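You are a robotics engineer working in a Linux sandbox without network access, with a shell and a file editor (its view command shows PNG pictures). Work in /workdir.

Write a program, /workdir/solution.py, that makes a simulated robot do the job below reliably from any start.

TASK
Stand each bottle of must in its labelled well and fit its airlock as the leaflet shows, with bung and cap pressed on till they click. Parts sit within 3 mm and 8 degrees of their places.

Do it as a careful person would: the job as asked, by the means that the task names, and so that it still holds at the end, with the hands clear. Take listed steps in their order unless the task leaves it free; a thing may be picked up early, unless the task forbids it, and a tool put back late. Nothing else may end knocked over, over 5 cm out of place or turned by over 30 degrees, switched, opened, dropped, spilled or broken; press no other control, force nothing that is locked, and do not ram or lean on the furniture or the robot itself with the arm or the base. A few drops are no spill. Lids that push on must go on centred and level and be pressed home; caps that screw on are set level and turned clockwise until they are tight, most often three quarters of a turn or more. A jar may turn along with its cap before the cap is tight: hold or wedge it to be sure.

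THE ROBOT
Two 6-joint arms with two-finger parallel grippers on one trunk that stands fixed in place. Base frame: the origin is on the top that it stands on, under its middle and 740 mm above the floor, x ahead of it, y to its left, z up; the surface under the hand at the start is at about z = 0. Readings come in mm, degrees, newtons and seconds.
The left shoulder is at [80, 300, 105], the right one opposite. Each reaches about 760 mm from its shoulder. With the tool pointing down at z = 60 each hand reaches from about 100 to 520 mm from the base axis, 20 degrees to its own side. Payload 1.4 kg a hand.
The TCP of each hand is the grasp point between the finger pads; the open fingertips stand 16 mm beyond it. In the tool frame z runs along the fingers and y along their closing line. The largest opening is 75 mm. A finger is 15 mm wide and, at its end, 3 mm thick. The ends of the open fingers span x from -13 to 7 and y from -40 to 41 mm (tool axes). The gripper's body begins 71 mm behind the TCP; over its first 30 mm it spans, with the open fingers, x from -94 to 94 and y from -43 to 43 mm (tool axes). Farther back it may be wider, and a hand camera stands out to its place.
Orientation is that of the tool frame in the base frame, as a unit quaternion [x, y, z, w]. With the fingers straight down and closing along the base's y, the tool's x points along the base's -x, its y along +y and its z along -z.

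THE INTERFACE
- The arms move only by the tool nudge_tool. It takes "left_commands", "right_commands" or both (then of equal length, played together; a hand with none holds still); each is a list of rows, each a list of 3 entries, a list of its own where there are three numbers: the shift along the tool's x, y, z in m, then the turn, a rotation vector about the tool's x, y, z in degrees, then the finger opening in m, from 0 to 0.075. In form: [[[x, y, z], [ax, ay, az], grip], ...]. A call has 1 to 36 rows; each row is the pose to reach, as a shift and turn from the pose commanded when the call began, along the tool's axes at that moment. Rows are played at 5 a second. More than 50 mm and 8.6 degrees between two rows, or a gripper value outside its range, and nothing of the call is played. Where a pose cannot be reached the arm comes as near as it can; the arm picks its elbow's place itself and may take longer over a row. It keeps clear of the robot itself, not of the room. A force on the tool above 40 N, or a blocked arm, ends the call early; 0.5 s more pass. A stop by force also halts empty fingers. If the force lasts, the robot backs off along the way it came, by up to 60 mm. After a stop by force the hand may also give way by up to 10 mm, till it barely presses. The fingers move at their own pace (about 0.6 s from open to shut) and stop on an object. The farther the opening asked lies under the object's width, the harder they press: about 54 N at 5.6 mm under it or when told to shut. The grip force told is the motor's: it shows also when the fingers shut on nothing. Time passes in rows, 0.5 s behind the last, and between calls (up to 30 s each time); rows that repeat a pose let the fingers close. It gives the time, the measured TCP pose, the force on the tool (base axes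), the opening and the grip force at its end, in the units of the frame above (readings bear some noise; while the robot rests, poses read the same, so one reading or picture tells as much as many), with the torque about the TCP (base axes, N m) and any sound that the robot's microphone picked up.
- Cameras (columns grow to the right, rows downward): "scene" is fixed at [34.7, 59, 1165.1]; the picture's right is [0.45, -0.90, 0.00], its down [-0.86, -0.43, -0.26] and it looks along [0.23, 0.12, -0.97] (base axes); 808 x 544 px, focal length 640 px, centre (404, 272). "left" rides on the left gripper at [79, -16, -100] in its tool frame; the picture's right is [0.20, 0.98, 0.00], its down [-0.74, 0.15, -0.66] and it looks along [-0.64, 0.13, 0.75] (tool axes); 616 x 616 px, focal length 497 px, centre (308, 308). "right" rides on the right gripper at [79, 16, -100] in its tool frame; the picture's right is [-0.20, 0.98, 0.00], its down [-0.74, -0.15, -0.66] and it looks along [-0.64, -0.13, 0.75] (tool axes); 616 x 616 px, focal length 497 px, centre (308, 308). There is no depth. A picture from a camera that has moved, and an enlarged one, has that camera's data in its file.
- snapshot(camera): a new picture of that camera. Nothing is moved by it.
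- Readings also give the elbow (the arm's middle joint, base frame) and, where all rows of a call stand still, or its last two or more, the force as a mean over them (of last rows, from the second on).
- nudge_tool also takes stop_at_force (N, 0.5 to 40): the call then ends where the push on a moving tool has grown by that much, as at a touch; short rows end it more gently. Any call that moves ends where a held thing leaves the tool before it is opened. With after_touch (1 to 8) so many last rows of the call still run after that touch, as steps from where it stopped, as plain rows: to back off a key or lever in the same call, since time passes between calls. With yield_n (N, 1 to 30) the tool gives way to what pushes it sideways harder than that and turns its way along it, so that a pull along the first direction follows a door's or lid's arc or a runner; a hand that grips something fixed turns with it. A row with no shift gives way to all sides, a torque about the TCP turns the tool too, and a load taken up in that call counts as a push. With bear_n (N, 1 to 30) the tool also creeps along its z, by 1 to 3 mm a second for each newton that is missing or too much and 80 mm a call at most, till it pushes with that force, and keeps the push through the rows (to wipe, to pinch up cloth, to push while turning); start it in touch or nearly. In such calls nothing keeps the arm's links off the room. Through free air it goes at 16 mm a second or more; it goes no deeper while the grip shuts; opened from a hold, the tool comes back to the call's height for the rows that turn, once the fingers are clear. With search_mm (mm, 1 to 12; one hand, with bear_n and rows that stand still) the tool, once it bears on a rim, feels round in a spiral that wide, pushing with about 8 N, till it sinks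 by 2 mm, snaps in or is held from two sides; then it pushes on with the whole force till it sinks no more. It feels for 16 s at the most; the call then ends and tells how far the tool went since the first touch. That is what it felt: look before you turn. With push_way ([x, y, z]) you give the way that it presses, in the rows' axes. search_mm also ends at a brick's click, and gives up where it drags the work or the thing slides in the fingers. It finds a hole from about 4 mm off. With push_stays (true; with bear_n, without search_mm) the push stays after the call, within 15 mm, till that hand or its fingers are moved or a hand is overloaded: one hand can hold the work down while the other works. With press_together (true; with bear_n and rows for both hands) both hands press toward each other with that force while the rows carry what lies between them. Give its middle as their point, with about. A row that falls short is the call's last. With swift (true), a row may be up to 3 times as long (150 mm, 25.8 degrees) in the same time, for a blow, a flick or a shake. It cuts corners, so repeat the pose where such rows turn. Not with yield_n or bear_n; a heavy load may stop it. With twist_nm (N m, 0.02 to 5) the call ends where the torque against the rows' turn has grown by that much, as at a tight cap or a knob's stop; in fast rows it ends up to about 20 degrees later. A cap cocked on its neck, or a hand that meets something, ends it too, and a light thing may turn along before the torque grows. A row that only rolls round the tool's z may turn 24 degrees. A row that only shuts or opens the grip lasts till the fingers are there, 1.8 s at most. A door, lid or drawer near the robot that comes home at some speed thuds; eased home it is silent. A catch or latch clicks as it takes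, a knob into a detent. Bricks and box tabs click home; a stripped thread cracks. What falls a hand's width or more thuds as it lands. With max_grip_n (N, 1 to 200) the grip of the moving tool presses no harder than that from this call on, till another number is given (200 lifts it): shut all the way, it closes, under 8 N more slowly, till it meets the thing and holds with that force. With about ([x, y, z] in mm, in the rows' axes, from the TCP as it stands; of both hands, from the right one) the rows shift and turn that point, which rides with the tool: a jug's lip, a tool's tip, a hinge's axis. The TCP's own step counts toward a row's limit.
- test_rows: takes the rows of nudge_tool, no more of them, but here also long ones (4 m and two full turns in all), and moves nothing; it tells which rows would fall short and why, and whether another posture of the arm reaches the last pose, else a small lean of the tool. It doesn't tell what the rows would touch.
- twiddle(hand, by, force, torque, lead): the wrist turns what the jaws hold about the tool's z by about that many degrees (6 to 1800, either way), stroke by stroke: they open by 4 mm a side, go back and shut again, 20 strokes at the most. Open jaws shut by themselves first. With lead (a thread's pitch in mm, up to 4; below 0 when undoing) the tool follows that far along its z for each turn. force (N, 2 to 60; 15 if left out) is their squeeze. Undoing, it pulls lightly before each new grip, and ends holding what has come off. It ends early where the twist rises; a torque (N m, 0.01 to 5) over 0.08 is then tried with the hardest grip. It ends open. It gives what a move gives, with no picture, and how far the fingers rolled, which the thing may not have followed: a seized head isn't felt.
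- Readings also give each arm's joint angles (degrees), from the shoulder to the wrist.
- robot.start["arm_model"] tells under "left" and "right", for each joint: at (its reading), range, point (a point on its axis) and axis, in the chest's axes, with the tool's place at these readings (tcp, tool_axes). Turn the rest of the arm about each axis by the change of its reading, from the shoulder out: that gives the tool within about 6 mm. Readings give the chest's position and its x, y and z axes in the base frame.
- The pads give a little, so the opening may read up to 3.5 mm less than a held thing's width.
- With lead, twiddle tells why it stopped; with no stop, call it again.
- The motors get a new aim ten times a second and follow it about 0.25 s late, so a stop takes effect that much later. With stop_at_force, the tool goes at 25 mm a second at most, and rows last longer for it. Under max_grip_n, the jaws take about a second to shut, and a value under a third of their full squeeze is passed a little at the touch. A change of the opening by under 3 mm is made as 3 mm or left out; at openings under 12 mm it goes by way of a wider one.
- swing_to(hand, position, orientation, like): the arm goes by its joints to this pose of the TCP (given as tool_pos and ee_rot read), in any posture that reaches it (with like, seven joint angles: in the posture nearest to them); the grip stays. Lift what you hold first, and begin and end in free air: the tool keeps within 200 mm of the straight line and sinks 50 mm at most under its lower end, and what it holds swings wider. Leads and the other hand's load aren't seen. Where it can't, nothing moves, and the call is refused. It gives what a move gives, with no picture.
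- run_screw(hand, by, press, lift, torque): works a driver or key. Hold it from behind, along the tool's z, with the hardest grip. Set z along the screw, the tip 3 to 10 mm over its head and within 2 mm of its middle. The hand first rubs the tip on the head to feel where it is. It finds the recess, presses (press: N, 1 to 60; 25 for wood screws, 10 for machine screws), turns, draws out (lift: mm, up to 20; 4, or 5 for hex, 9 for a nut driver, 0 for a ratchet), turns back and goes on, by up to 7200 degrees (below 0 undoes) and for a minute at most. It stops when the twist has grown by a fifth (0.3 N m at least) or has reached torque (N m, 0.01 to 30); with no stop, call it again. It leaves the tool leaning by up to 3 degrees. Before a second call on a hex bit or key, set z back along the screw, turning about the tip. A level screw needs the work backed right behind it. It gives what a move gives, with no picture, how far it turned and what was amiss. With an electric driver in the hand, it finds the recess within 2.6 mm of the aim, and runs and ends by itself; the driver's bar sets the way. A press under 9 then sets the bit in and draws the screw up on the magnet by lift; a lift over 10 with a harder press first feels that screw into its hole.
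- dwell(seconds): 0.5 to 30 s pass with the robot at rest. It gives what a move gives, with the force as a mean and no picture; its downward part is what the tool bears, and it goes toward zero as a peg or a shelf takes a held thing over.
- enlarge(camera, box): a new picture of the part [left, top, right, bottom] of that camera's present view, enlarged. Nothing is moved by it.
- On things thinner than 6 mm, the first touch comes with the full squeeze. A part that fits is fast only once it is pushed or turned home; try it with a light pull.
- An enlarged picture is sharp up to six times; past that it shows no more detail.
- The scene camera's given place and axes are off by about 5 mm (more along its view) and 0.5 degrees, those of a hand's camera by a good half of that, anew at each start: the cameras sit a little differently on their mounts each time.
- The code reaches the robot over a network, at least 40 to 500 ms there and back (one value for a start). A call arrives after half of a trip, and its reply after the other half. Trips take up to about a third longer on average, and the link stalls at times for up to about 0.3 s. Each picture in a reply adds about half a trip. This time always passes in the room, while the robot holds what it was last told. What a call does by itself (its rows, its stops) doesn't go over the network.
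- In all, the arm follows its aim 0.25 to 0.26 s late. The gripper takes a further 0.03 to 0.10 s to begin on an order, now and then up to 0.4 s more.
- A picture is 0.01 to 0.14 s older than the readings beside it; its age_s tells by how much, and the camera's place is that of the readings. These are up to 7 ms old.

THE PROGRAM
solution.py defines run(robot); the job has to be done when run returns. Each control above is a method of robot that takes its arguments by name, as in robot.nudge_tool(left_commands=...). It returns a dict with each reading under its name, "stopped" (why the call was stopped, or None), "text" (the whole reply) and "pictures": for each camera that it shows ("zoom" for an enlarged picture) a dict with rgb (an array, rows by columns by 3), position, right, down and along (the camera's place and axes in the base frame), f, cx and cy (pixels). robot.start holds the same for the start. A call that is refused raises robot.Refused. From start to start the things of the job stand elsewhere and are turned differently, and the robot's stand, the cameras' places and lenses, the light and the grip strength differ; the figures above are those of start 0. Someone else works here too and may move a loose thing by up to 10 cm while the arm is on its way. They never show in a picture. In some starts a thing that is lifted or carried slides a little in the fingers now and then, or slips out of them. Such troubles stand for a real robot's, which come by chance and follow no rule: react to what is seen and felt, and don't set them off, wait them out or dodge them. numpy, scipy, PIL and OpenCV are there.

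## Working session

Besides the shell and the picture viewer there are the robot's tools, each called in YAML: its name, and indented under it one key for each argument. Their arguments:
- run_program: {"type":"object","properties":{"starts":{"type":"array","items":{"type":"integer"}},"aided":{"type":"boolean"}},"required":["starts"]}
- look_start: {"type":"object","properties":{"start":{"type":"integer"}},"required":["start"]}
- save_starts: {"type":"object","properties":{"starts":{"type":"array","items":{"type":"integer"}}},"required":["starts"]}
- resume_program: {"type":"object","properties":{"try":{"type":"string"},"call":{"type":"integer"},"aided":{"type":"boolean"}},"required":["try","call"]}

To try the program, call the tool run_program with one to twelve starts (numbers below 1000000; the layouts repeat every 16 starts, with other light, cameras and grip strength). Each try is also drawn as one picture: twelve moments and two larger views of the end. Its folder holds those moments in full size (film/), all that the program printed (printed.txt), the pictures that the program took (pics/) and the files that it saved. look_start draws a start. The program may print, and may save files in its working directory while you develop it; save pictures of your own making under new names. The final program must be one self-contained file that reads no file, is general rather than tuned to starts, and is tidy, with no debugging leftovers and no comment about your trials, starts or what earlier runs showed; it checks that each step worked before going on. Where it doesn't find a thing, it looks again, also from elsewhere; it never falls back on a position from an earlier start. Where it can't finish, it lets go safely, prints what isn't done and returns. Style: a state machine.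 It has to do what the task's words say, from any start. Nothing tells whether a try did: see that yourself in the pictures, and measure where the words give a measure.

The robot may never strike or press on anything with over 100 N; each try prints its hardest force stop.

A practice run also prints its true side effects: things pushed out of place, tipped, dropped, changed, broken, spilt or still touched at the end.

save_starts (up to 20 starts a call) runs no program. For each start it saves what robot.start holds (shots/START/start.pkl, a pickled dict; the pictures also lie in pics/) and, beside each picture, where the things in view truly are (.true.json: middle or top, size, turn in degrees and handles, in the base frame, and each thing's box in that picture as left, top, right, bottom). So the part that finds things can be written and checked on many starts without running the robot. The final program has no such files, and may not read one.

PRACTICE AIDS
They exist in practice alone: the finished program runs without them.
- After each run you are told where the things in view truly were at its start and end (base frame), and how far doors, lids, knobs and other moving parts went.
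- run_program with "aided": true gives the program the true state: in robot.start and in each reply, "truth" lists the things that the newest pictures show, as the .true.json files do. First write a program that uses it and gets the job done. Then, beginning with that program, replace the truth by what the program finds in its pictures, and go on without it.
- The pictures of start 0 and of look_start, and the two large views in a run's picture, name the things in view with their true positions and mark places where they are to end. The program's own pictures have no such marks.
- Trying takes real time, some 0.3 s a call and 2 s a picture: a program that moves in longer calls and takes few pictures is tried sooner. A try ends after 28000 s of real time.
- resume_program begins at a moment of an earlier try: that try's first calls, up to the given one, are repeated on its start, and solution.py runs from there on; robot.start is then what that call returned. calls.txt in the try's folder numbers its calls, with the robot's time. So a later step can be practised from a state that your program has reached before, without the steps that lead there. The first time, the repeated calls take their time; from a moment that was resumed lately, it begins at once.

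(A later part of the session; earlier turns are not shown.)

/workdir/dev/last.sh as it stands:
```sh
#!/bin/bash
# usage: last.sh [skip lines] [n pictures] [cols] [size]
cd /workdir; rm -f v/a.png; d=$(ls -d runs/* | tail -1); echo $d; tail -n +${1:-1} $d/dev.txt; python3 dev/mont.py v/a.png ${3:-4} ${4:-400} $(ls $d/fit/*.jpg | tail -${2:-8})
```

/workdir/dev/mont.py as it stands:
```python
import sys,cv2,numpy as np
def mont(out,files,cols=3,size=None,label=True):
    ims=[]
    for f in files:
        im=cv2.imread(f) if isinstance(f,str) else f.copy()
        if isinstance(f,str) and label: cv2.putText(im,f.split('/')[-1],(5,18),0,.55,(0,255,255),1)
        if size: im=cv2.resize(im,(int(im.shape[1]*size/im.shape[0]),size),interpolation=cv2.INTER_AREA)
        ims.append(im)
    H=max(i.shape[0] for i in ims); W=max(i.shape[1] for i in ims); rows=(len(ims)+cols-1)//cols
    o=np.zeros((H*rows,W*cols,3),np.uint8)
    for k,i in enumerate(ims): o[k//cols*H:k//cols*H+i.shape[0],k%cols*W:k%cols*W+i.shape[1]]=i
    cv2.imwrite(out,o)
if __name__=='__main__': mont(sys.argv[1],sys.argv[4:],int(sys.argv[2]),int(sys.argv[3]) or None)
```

```bash
/workdir/dev/last.sh 1 18 6 320
```

```text
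runs/019_start12
[4] standoff pos [502.52 -90.13  -2.39] lean [ 0.93 -1.  ] sup 0.98 sight 1.00
[6] d30 pos [504.04 -90.06  -2.04] lean [ 0.9  -1.05] sup 0.99 sight 1.00
[6]   err in tool [-0.49 -1.61 29.19] ang 0.44205333622112947
[8] d0 pos [505.67 -91.5   -2.17] lean [ 0.95 -0.89] sup 0.99 sight 1.00
[8]   err in tool [ 3.52 -0.88  1.1 ] ang 0.6048148307645157
[10] d0 pos [505.06 -90.95  -2.16] lean [ 0.96 -0.98] sup 1.00 sight 1.00
[10]   err in tool [-2.6  -0.55  1.42] ang 0.34348015942705684
[12] d0 pos [505.25 -91.19  -2.09] lean [ 0.93 -0.94] sup 1.00 sight 1.00
[12]   err in tool [ 0.04 -1.17 -0.65] ang 0.17038319654749054
[14] shut 18.2 15.2
[15] shut pos [504.35 -91.24  -2.02] lean [ 0.95 -0.87] sup 1.00 sight 0.66
[15]   held [ 0.01  0.13 11.33] [-32.88   0.17 -46.92] nominal [ 0.  0. 12.] [-32.86   0.   -46.93]
[16] lift [-2.2  0.1 41.6] [-3.1 -0.7 -2.4]
[17] lifted pos [501.48 -91.35  39.35] lean [ 1.8  -0.51] sup 0.99 sight 0.66
[17]   held [ 0.13  0.21 11.46] [-32.95   0.17 -46.87] 18.2 [([500.0, -91.0, 58.0], 1)]
[19] servo rel [-6.51  7.78 66.42] ang [-1.86 -1.45] sup 0.99 0.77 held [ 7.78 -0.17 21.53] [-33.08   0.16] target [296.11 -32.33 173.88] [1.55 1.15]
[21] servo rel [ 0.01  0.38 40.5 ] ang [-0.27 -0.14] sup 0.98 0.80 held [ 7.83 -0.16 21.47] [-33.13   0.09] target [295.78 -31.64 174.2 ] [1.6  0.98]
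[23] servo rel [ 0.75  0.   31.17] ang [-0.05  0.1 ] sup 0.99 0.87 held [ 7.86 -0.14 21.41] [-33.07   0.13] target [295.77 -31.6  174.41] [1.71 0.9 ]
[25] servo rel [ 0.7   0.02 19.14] ang [-0.19 -0.02] sup 0.98 0.83 held [ 7.94 -0.14 21.28] [-33.09   0.17] target [296.09 -31.01 174.57] [1.71 0.94]
[27] servo rel [-0.18 -0.58 11.24] ang [0.01 0.07] sup 0.69 0.87 held [ 8.45 -0.03 20.63] [-33.29   0.08] target [295.67 -30.55 174.68] [1.71 0.94]
[27] SAVED bell_over
[29] 0 F [1.28 1.31 1.84] rel [-0.08  0.21 -0.08] dq [ 0.04  0.26 -0.32  0.28  0.02  0.02] [([293.0, -23.0, 195.0], 0)] [([292.0, -24.0, 81.0], 0)]
[30] 2 F [1.87 1.93 4.6 ] rel [-0.45 -0.29 -0.8 ] dq [ 0.03  0.09  0.    0.14 -0.02 -0.09] [([293.0, -23.0, 195.0], 0)] [([292.0, -24.0, 81.0], 0)]
[31] 0 F [1.5  1.27 2.2 ] rel [-0.3  -0.15 -0.49] dq [0.06 0.03 0.03 0.06 0.08 0.02] [([293.0, -23.0, 195.0], 0)] [([292.0, -24.0, 81.0], 0)]
[34] [([290.0, -25.0, 195.0], 0)]
[35] bell pos [291.38 -32.71 173.67] lean [1.75 1.08] sup 0.66 sight 1.00
[35] SAVED bell
[37] standoff pos [ 295.97 -253.06   -8.66] lean [2.57 1.04] sup 0.97 sight 1.00
[39] d30 pos [ 298.11 -253.72   -6.24] lean [2.6  0.45] sup 0.99 sight 1.00
[39]   err in tool [-7.79 -0.64 27.39] ang 1.6505250537953247
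[41] d0 pos [ 298.62 -254.24   -5.67] lean [2.5  0.41] sup 0.99 sight 1.00
[41]   err in tool [-3.19 -0.99 -1.09] ang 0.6024781444272235
[43] d0 pos [ 299.07 -254.74   -5.49] lean [2.48 0.44] sup 0.99 sight 1.00
[43]   err in tool [-0.65 -1.16  0.12] ang 0.23786398358759206
[45] shut 40.2 20.9
[46] shut pos [ 299.03 -253.8    -5.34] lean [2.48 0.48] sup 1.00 sight 0.71
[46]   held [-1.6  -0.09  8.92] [-32.87  -0.13 -46.93] nominal [-1.  0.  9.] [-32.86   0.   -46.93]
[47] lift [-2.5 -0.3 52. ] [-0.2  0.2 -0.9]
[48] lifted pos [ 296.52 -253.92   46.14] lean [2.64 0.52] sup 0.99 sight 0.71
[48]   held [-1.39  0.08  9.37] [-32.82  -0.17 -46.97] 40.0 [([297.0, -253.0, 64.0], 0)]
[50] servo rel [-3.85  8.26 53.26] ang [-1.72 -1.84] sup 0.98 0.60 held [ 1.19 -0.12 12.8 ] [-32.84  -0.19] target [296.87 -31.39 185.07] [1.55 1.13]
[52] servo rel [ 1.29  0.68 34.04] ang [-0.36  0.11] sup 0.95 0.71 held [ 1.2  -0.12 12.8 ] [-32.87  -0.21] target [296.82 -31.61 185.42] [1.73 1.04]
[54] servo rel [-0.31  1.34 18.8 ] ang [0.36 0.38] sup 0.96 0.89 held [ 1.24 -0.13 12.74] [-32.88  -0.21] target [296.71 -31.11 185.64] [1.76 0.98]
[56] servo rel [ 0.07  1.62 12.02] ang [0.36 0.41] sup 0.96 0.91 held [ 1.22 -0.13 12.75] [-32.86  -0.19] target [297.05 -30.94 185.81] [1.67 0.9 ]
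[56] SAVED cap_over
[58] 0 F [-0.2  -0.33  1.98] rel [0.23 0.87 7.82] dq [ 0.15 -0.68 -0.61 -0.03  0.17 -0.06] [([293.0, -24.0, 210.0], 1)] [([292.0, -24.0, 81.0], 0)]
[59] 4 F [-0.7  -0.22  4.49] rel [ 0.01 -0.93  2.66] dq [ 0.03 -0.17 -0.38  0.36  0.21 -0.14] [([293.0, -24.0, 206.0], 2)] [([292.0, -24.0, 81.0], 0)]
[60] 8 F [-0.55 -0.24  6.4 ] rel [-1.12 -1.14  1.9 ] dq [ 0.23 -0.09 -0.41  0.62  0.4  -0.09] [([292.0, -25.0, 205.0], 1)] [([292.0, -24.0, 81.0], 0)]
[61] 12 F [ 0.11 -0.23 10.54] rel [-1.67 -2.02  0.94] dq [ 0.21 -0.08 -0.32  0.81  0.36 -0.17] [([292.0, -25.0, 205.0], 1)] [([292.0, -24.0, 81.0], 0)]
[62] 16 F [-0.1  -0.25 14.38] rel [-2.33 -3.25 -0.14] dq [ 0.18 -0.01 -0.31  1.14  0.34 -0.4 ] [([292.0, -25.0, 205.0], 1)] [([292.0, -24.0, 81.0], 0)]
[63]    text: None ['heard: snap']
[63] 20 F [-0.35  0.02 16.79] rel [-2.21 -3.97 -4.02] dq [ 0.15  0.52 -0.25  1.39  0.45 -0.35] [([292.0, -25.0, 204.0], 0)] [([292.0, -24.0, 81.0], 0)]
[64] 24 F [-0.2  -0.02 18.49] rel [-2.6  -5.56 -8.54] dq [ 0.12  0.97 -0.02  1.71  0.59 -0.42] [([292.0, -25.0, 204.0], 0)] [([292.0, -24.0, 81.0], 0)]
[65] 28 F [ 0.74  0.62 21.46] rel [-3.21 -5.96 -9.89] dq [ 0.23  1.06  0.09  1.82  0.71 -0.44] [([292.0, -25.0, 204.0], 0)] [([292.0, -24.0, 81.0], 0)]
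[66] 32 F [ 0.86  2.01 23.92] rel [ -4.56  -8.55 -17.79] dq [ 0.08  1.76  0.65  2.27  0.65 -0.35] [([291.0, -25.0, 204.0], 0)] [([292.0, -24.0, 81.0], 0)]
[67] 15 F [-0.65 -0.59  9.68] rel [ -4.36  -5.55 -10.24] dq [ 0.04  1.19 -0.05  2.07  0.11 -0.15] [([291.0, -25.0, 204.0], 0)] [([292.0, -24.0, 81.0], 0)]
[68] 0 F [ 0.54  0.52 -0.35] rel [-3.57 -2.3  -7.79] dq [ 0.13  0.97 -0.04  1.32 -0.12  0.11] [([291.0, -25.0, 204.0], 0)] [([292.0, -24.0, 81.0], 0)]
[71] [([292.0, -25.0, 204.0], 0)]
[72] cap pos [294.04 -31.28 187.49] lean [1.86 0.96] sup 0.98 sight 1.00
[72] SAVED cap
```

View /workdir/v/a.png

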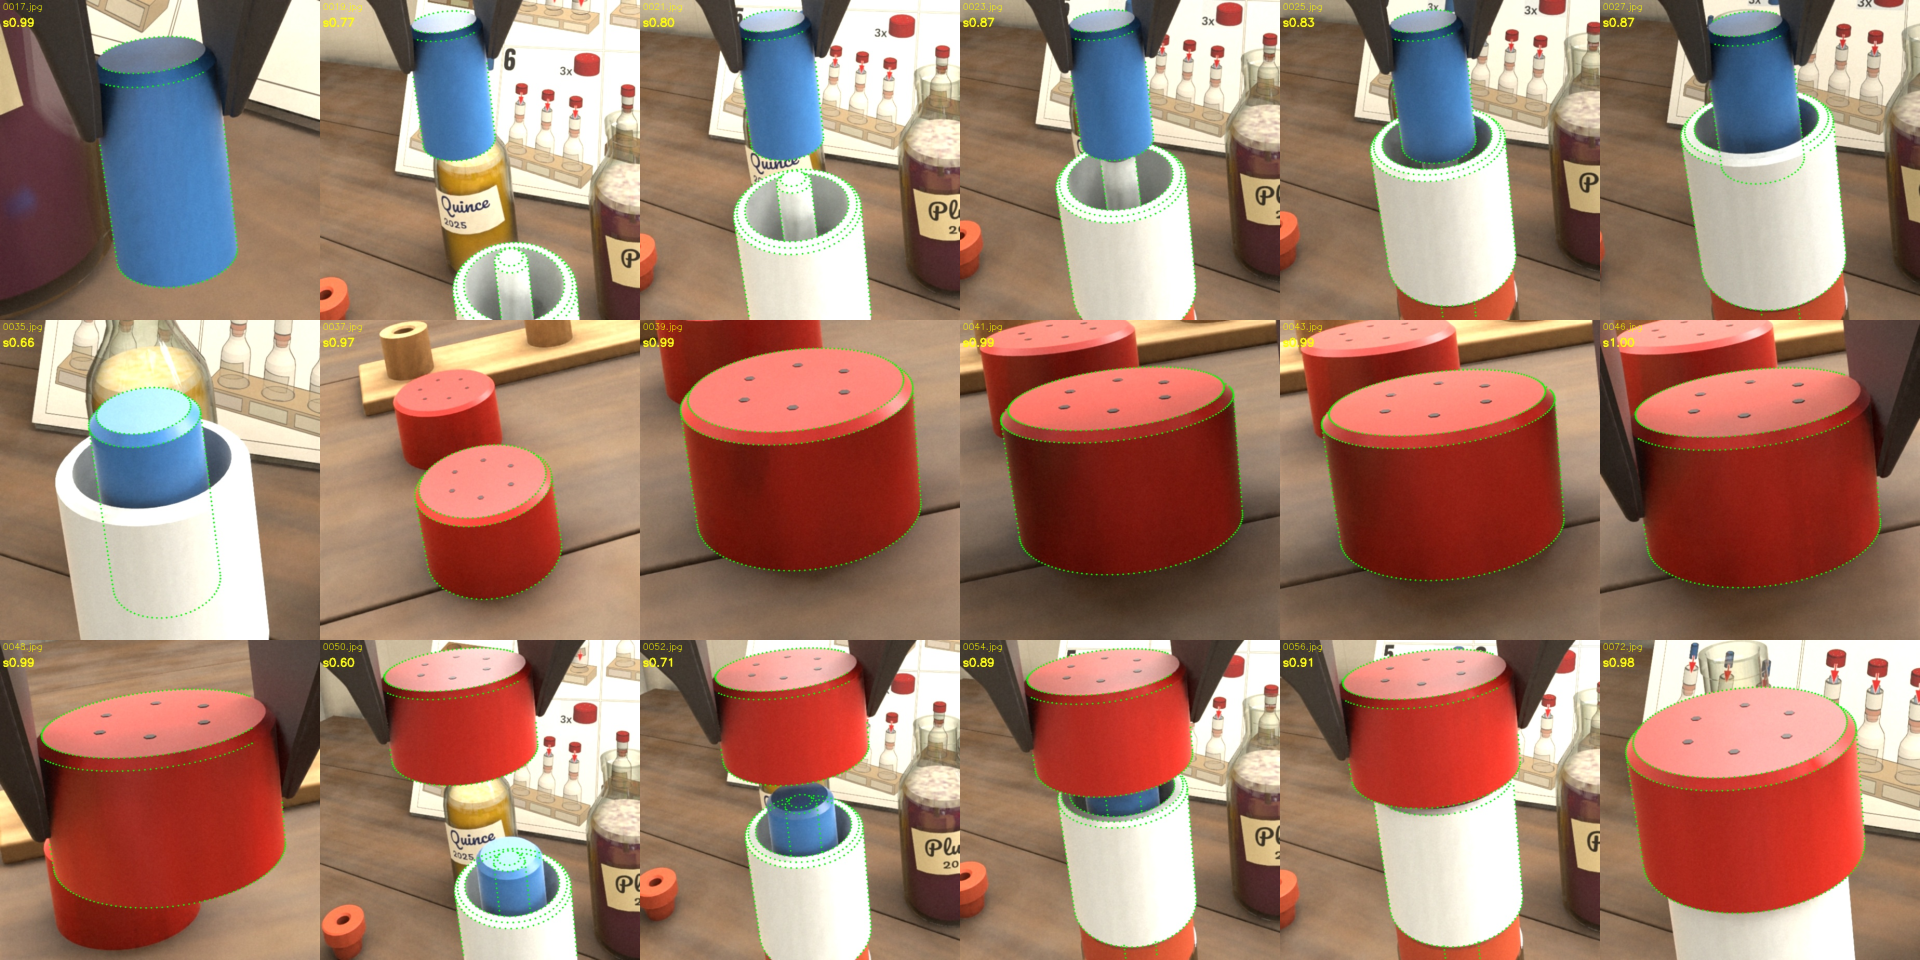

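```bash
cd /workdir && cat dev/e_survey.py dev/sv.py; sed -n 1,40p dev/t3.py
```

```text
import vis0
def park_choices(hand,v):
    Q=np.array([[a,b,c,d,90,0] for a in(-50,-25,0,25,50) for b in(-60,-45,-30,-15,0) for c in (35,60,85,110,135,160) for d in(-70,-40,-10,20,50)],float)
    C,R=body_balls(hand,Q,hand_balls(hand,75)[::3])
    y=C[...,1]*SIDE[hand]
    F=links(hand,Q); r6=((F[2][0]+WRIST*F[2][1][...,2]-arm_root(hand))*about(2,-SIDE[hand]*Q[:,0])[...,0]).sum(1)
    ok=((C[...,0]-R>-300)&(C[...,0]+R<480)&(y+R<415)&(y-R>90)).all(1)&(C[:,:16,2]-R[:16]>250).all(1)&(r6>70)&(Q[:,1:4].sum(1)>15)
    Q,C=Q[ok],C[ok]
    G=np.array([[x,y,20] for x in range(60,680,30) for y in range(-750,850,30)],float); uv=v.project(G); G=G[(uv>0).all(1)&(uv<[v.w,v.h]).all(1)]
    D=unit(G-v.pos); rel=C-v.pos; t=rel@D.T
    hid=(((rel**2).sum(-1)[...,None]-t**2<(R[:,None]+15)**2)&(t>0)).any(1)
    return Q,hid
def run(robot):
    L=Link(robot); A={h:Arm(L,h) for h in SIDE}; sc=robot.start['pictures']['scene']; v=vis0.View(sc)
    for h,a in A.items():
        P=a.pose; ax=links(h,a.joints)[2][1][:,1]
        a.play([P.shifted([0,0,20]),Pose(P.pos+[0,0,150],turn(-45*ax)@P.rot)])
    for g in (75,40,0):
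        for h,a in A.items(): a.set_grip(g); L.picture(h)
    for a in A.values(): a.set_grip(75)
    a=A['left']; rng=np.random.default_rng(0); P0=Pose(np.array([380,250,260.]),tool_rot(-10,40))
    for k in range(0):
        G=P0.shifted(rng.normal(size=3)*(15 if k<5 else 3)); a.glide(G); say('glide',a.pose.pos-G.pos,a.joints-a.solve(G),a.sag,a.friction)
    seen={}
    for k in range(2):
        for h,a in A.items():
            Q,hid=park_choices(h,v)
            cost=(hid&seen.get(h,True)).sum(1)+.1*hid.sum(1); b=cost.argmin(); seen[h]=hid[b]
            try: a.follow(np.linspace(a.joints,Q[b],int(abs(a.joints-Q[b]).max()/5)+2)[1:]); say(h,Q[b],a.joints,cost[b])
            except (Setback,robot.Refused) as e: say('refused',e,a.joints)
        L.picture('scene')
        if k==0:
            for x in (0,368):
                for y in (0,248): L.picture('scene',[x,y,x+440,y+296])
    c=np.array(truth(L,'bottle holder')[0]['centre']); uv=v.project(c); w=170*v.f/v.depth(c)
    L.picture('scene',np.clip([*(uv-w),*(uv+w)],0,[808,544]*2))
    save_log(robot)
import sys; sys.path.insert(0,'/workdir/dev')
from sol import *
import data,time
from mont import mont
np.set_printoptions(precision=2,suppress=True,linewidth=170)
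LAY=data.layouts()
NM={'bottle holder':'holder','airlock holder':'rack','leaflet':'leaflet','rubber bung':'bung','airlock cup':'cup','airlock bell':'bell','airlock cap':'cap','plum must bottle':'plum','grape must bottle':'grape','quince must bottle':'quince'}
def mosaic(whole,tiles):
    big=np.zeros((1088,1616,3),np.uint8); f=2*whole['f']
    for t in tiles:
        k=f/t['f']; M=np.array([[k,0,808-.5-k*(t['cx']-.5)],[0,k,544-.5-k*(t['cy']-.5)]])
        cv2.warpAffine(t['rgb'],M,(1616,1088),big,cv2.INTER_LINEAR,cv2.BORDER_TRANSPARENT)
    return {**whole,'rgb':big,'f':f,'cx':808,'cy':544}
def hide_arms(v,r):
    for h in SIDE:
        q=np.delete(r[h+'_joint angles'],2); C,R=body_balls(h,q,hand_balls(h,75)); C=np.vstack([C,arm_root(h),arm_root(h)-[0,0,60],[0,0,20]]); R=np.r_[R,50,45,55]
        for c,rr in zip(C,R):
            if v.eye.local(c)[2]>60: cv2.circle(v.hidden,tuple(v.project(c).astype(int).tolist()),int((rr+10)*v.scale(c)*1.1),1,-1)
def scenes():
    for d in data.survey_dirs():
        st,log=data.load_log(d); s=int(d.split('start')[1]); rd=log[17][3]
        v=View(mosaic(log[18][3]['pictures']['scene'],[r['pictures']['zoom'] for n,c,k,r in log[19:23]])); hide_arms(v,rd); v.tint=v.table_colour()
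        yield s,v
def canvas(v,shade=True):
    im=v.rgb[...,::-1].astype(np.uint8).copy()
    if shade: im[v.hidden>0]//=2
    return im
def dots(im,px,col=(0,255,0),r=1):
    for p in px:
        if np.isfinite(p).all() and abs(p).max()<9000: cv2.circle(im,tuple(np.round(p*8).astype(int).tolist()),int(8*r),col,-1,cv2.LINE_AA,3)
    return im
from sv import *
R={}
def everything(v):
    out=detect(v,[KINDS['leaflet']],lattice(range(540,800,12),range(-500,620,12),[0]))[:1]
    G=lattice(range(30,720,3),range(-780,880,3),[0]); G=G[v.inside(v.project(G))]
    if out:
        h=v.hidden.copy(); v.hidden[:]=0; v.hide([out[0].pose.apply(easel_face((-210,210),(0,1)))],4); G=G[v.shows(v.project(G))]; v.hidden=h
    out+=detect(v,[KINDS['holder'],KINDS['rack']],G[(G[:,:2]%6==0).all(1)],.15)
    B=detect(v,[KINDS[n] for n in FLAVOURS],G,.15); out+=B; h=v.hidden.copy()
    for b in B:
        if b.quality>.3: v.hide(b.hulls(),2)
    out+=detect(v,[KINDS[n] for n in ('bung','cup','bell','cap')]+[LYING_CUP],G,.15); v.hidden=h
    return out
for s,v in scenes():
    t0=time.time(); L=LAY[str(s%16)]; got=set()
    for t in everything(v):
        d=[norm((np.array(u['centre'])-t.middle)[:2]) if NM[u['name']]==t.name and (abs(u['tilt'])>45)==t.lying else 999 for u in L]; ok=min(d)<(40 if KINDS[t.name].yaws else 24)
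        if ok: got.add(int(np.argmin(d)))
        if min(d)==999 and t.name in('leaflet','rack'): ok='?'
        R.setdefault((t.name+'L'*int(t.lying),ok if ok=='?' else bool(ok)),[]).append((round(float(t.quality),2),s,t.middle[:2].astype(int).tolist()))
    for i,u in enumerate(L):
        if i not in got and v.shows(v.project(u['centre'])): R.setdefault((NM[u['name']],'miss'),[]).append((s,u['centre'][:2]))
    if s==16: print(time.time()-t0)
for k in sorted(R,key=str):
    a=sorted(R[k],reverse=not k[1] is True); print(k,len(a),a[:7])
```

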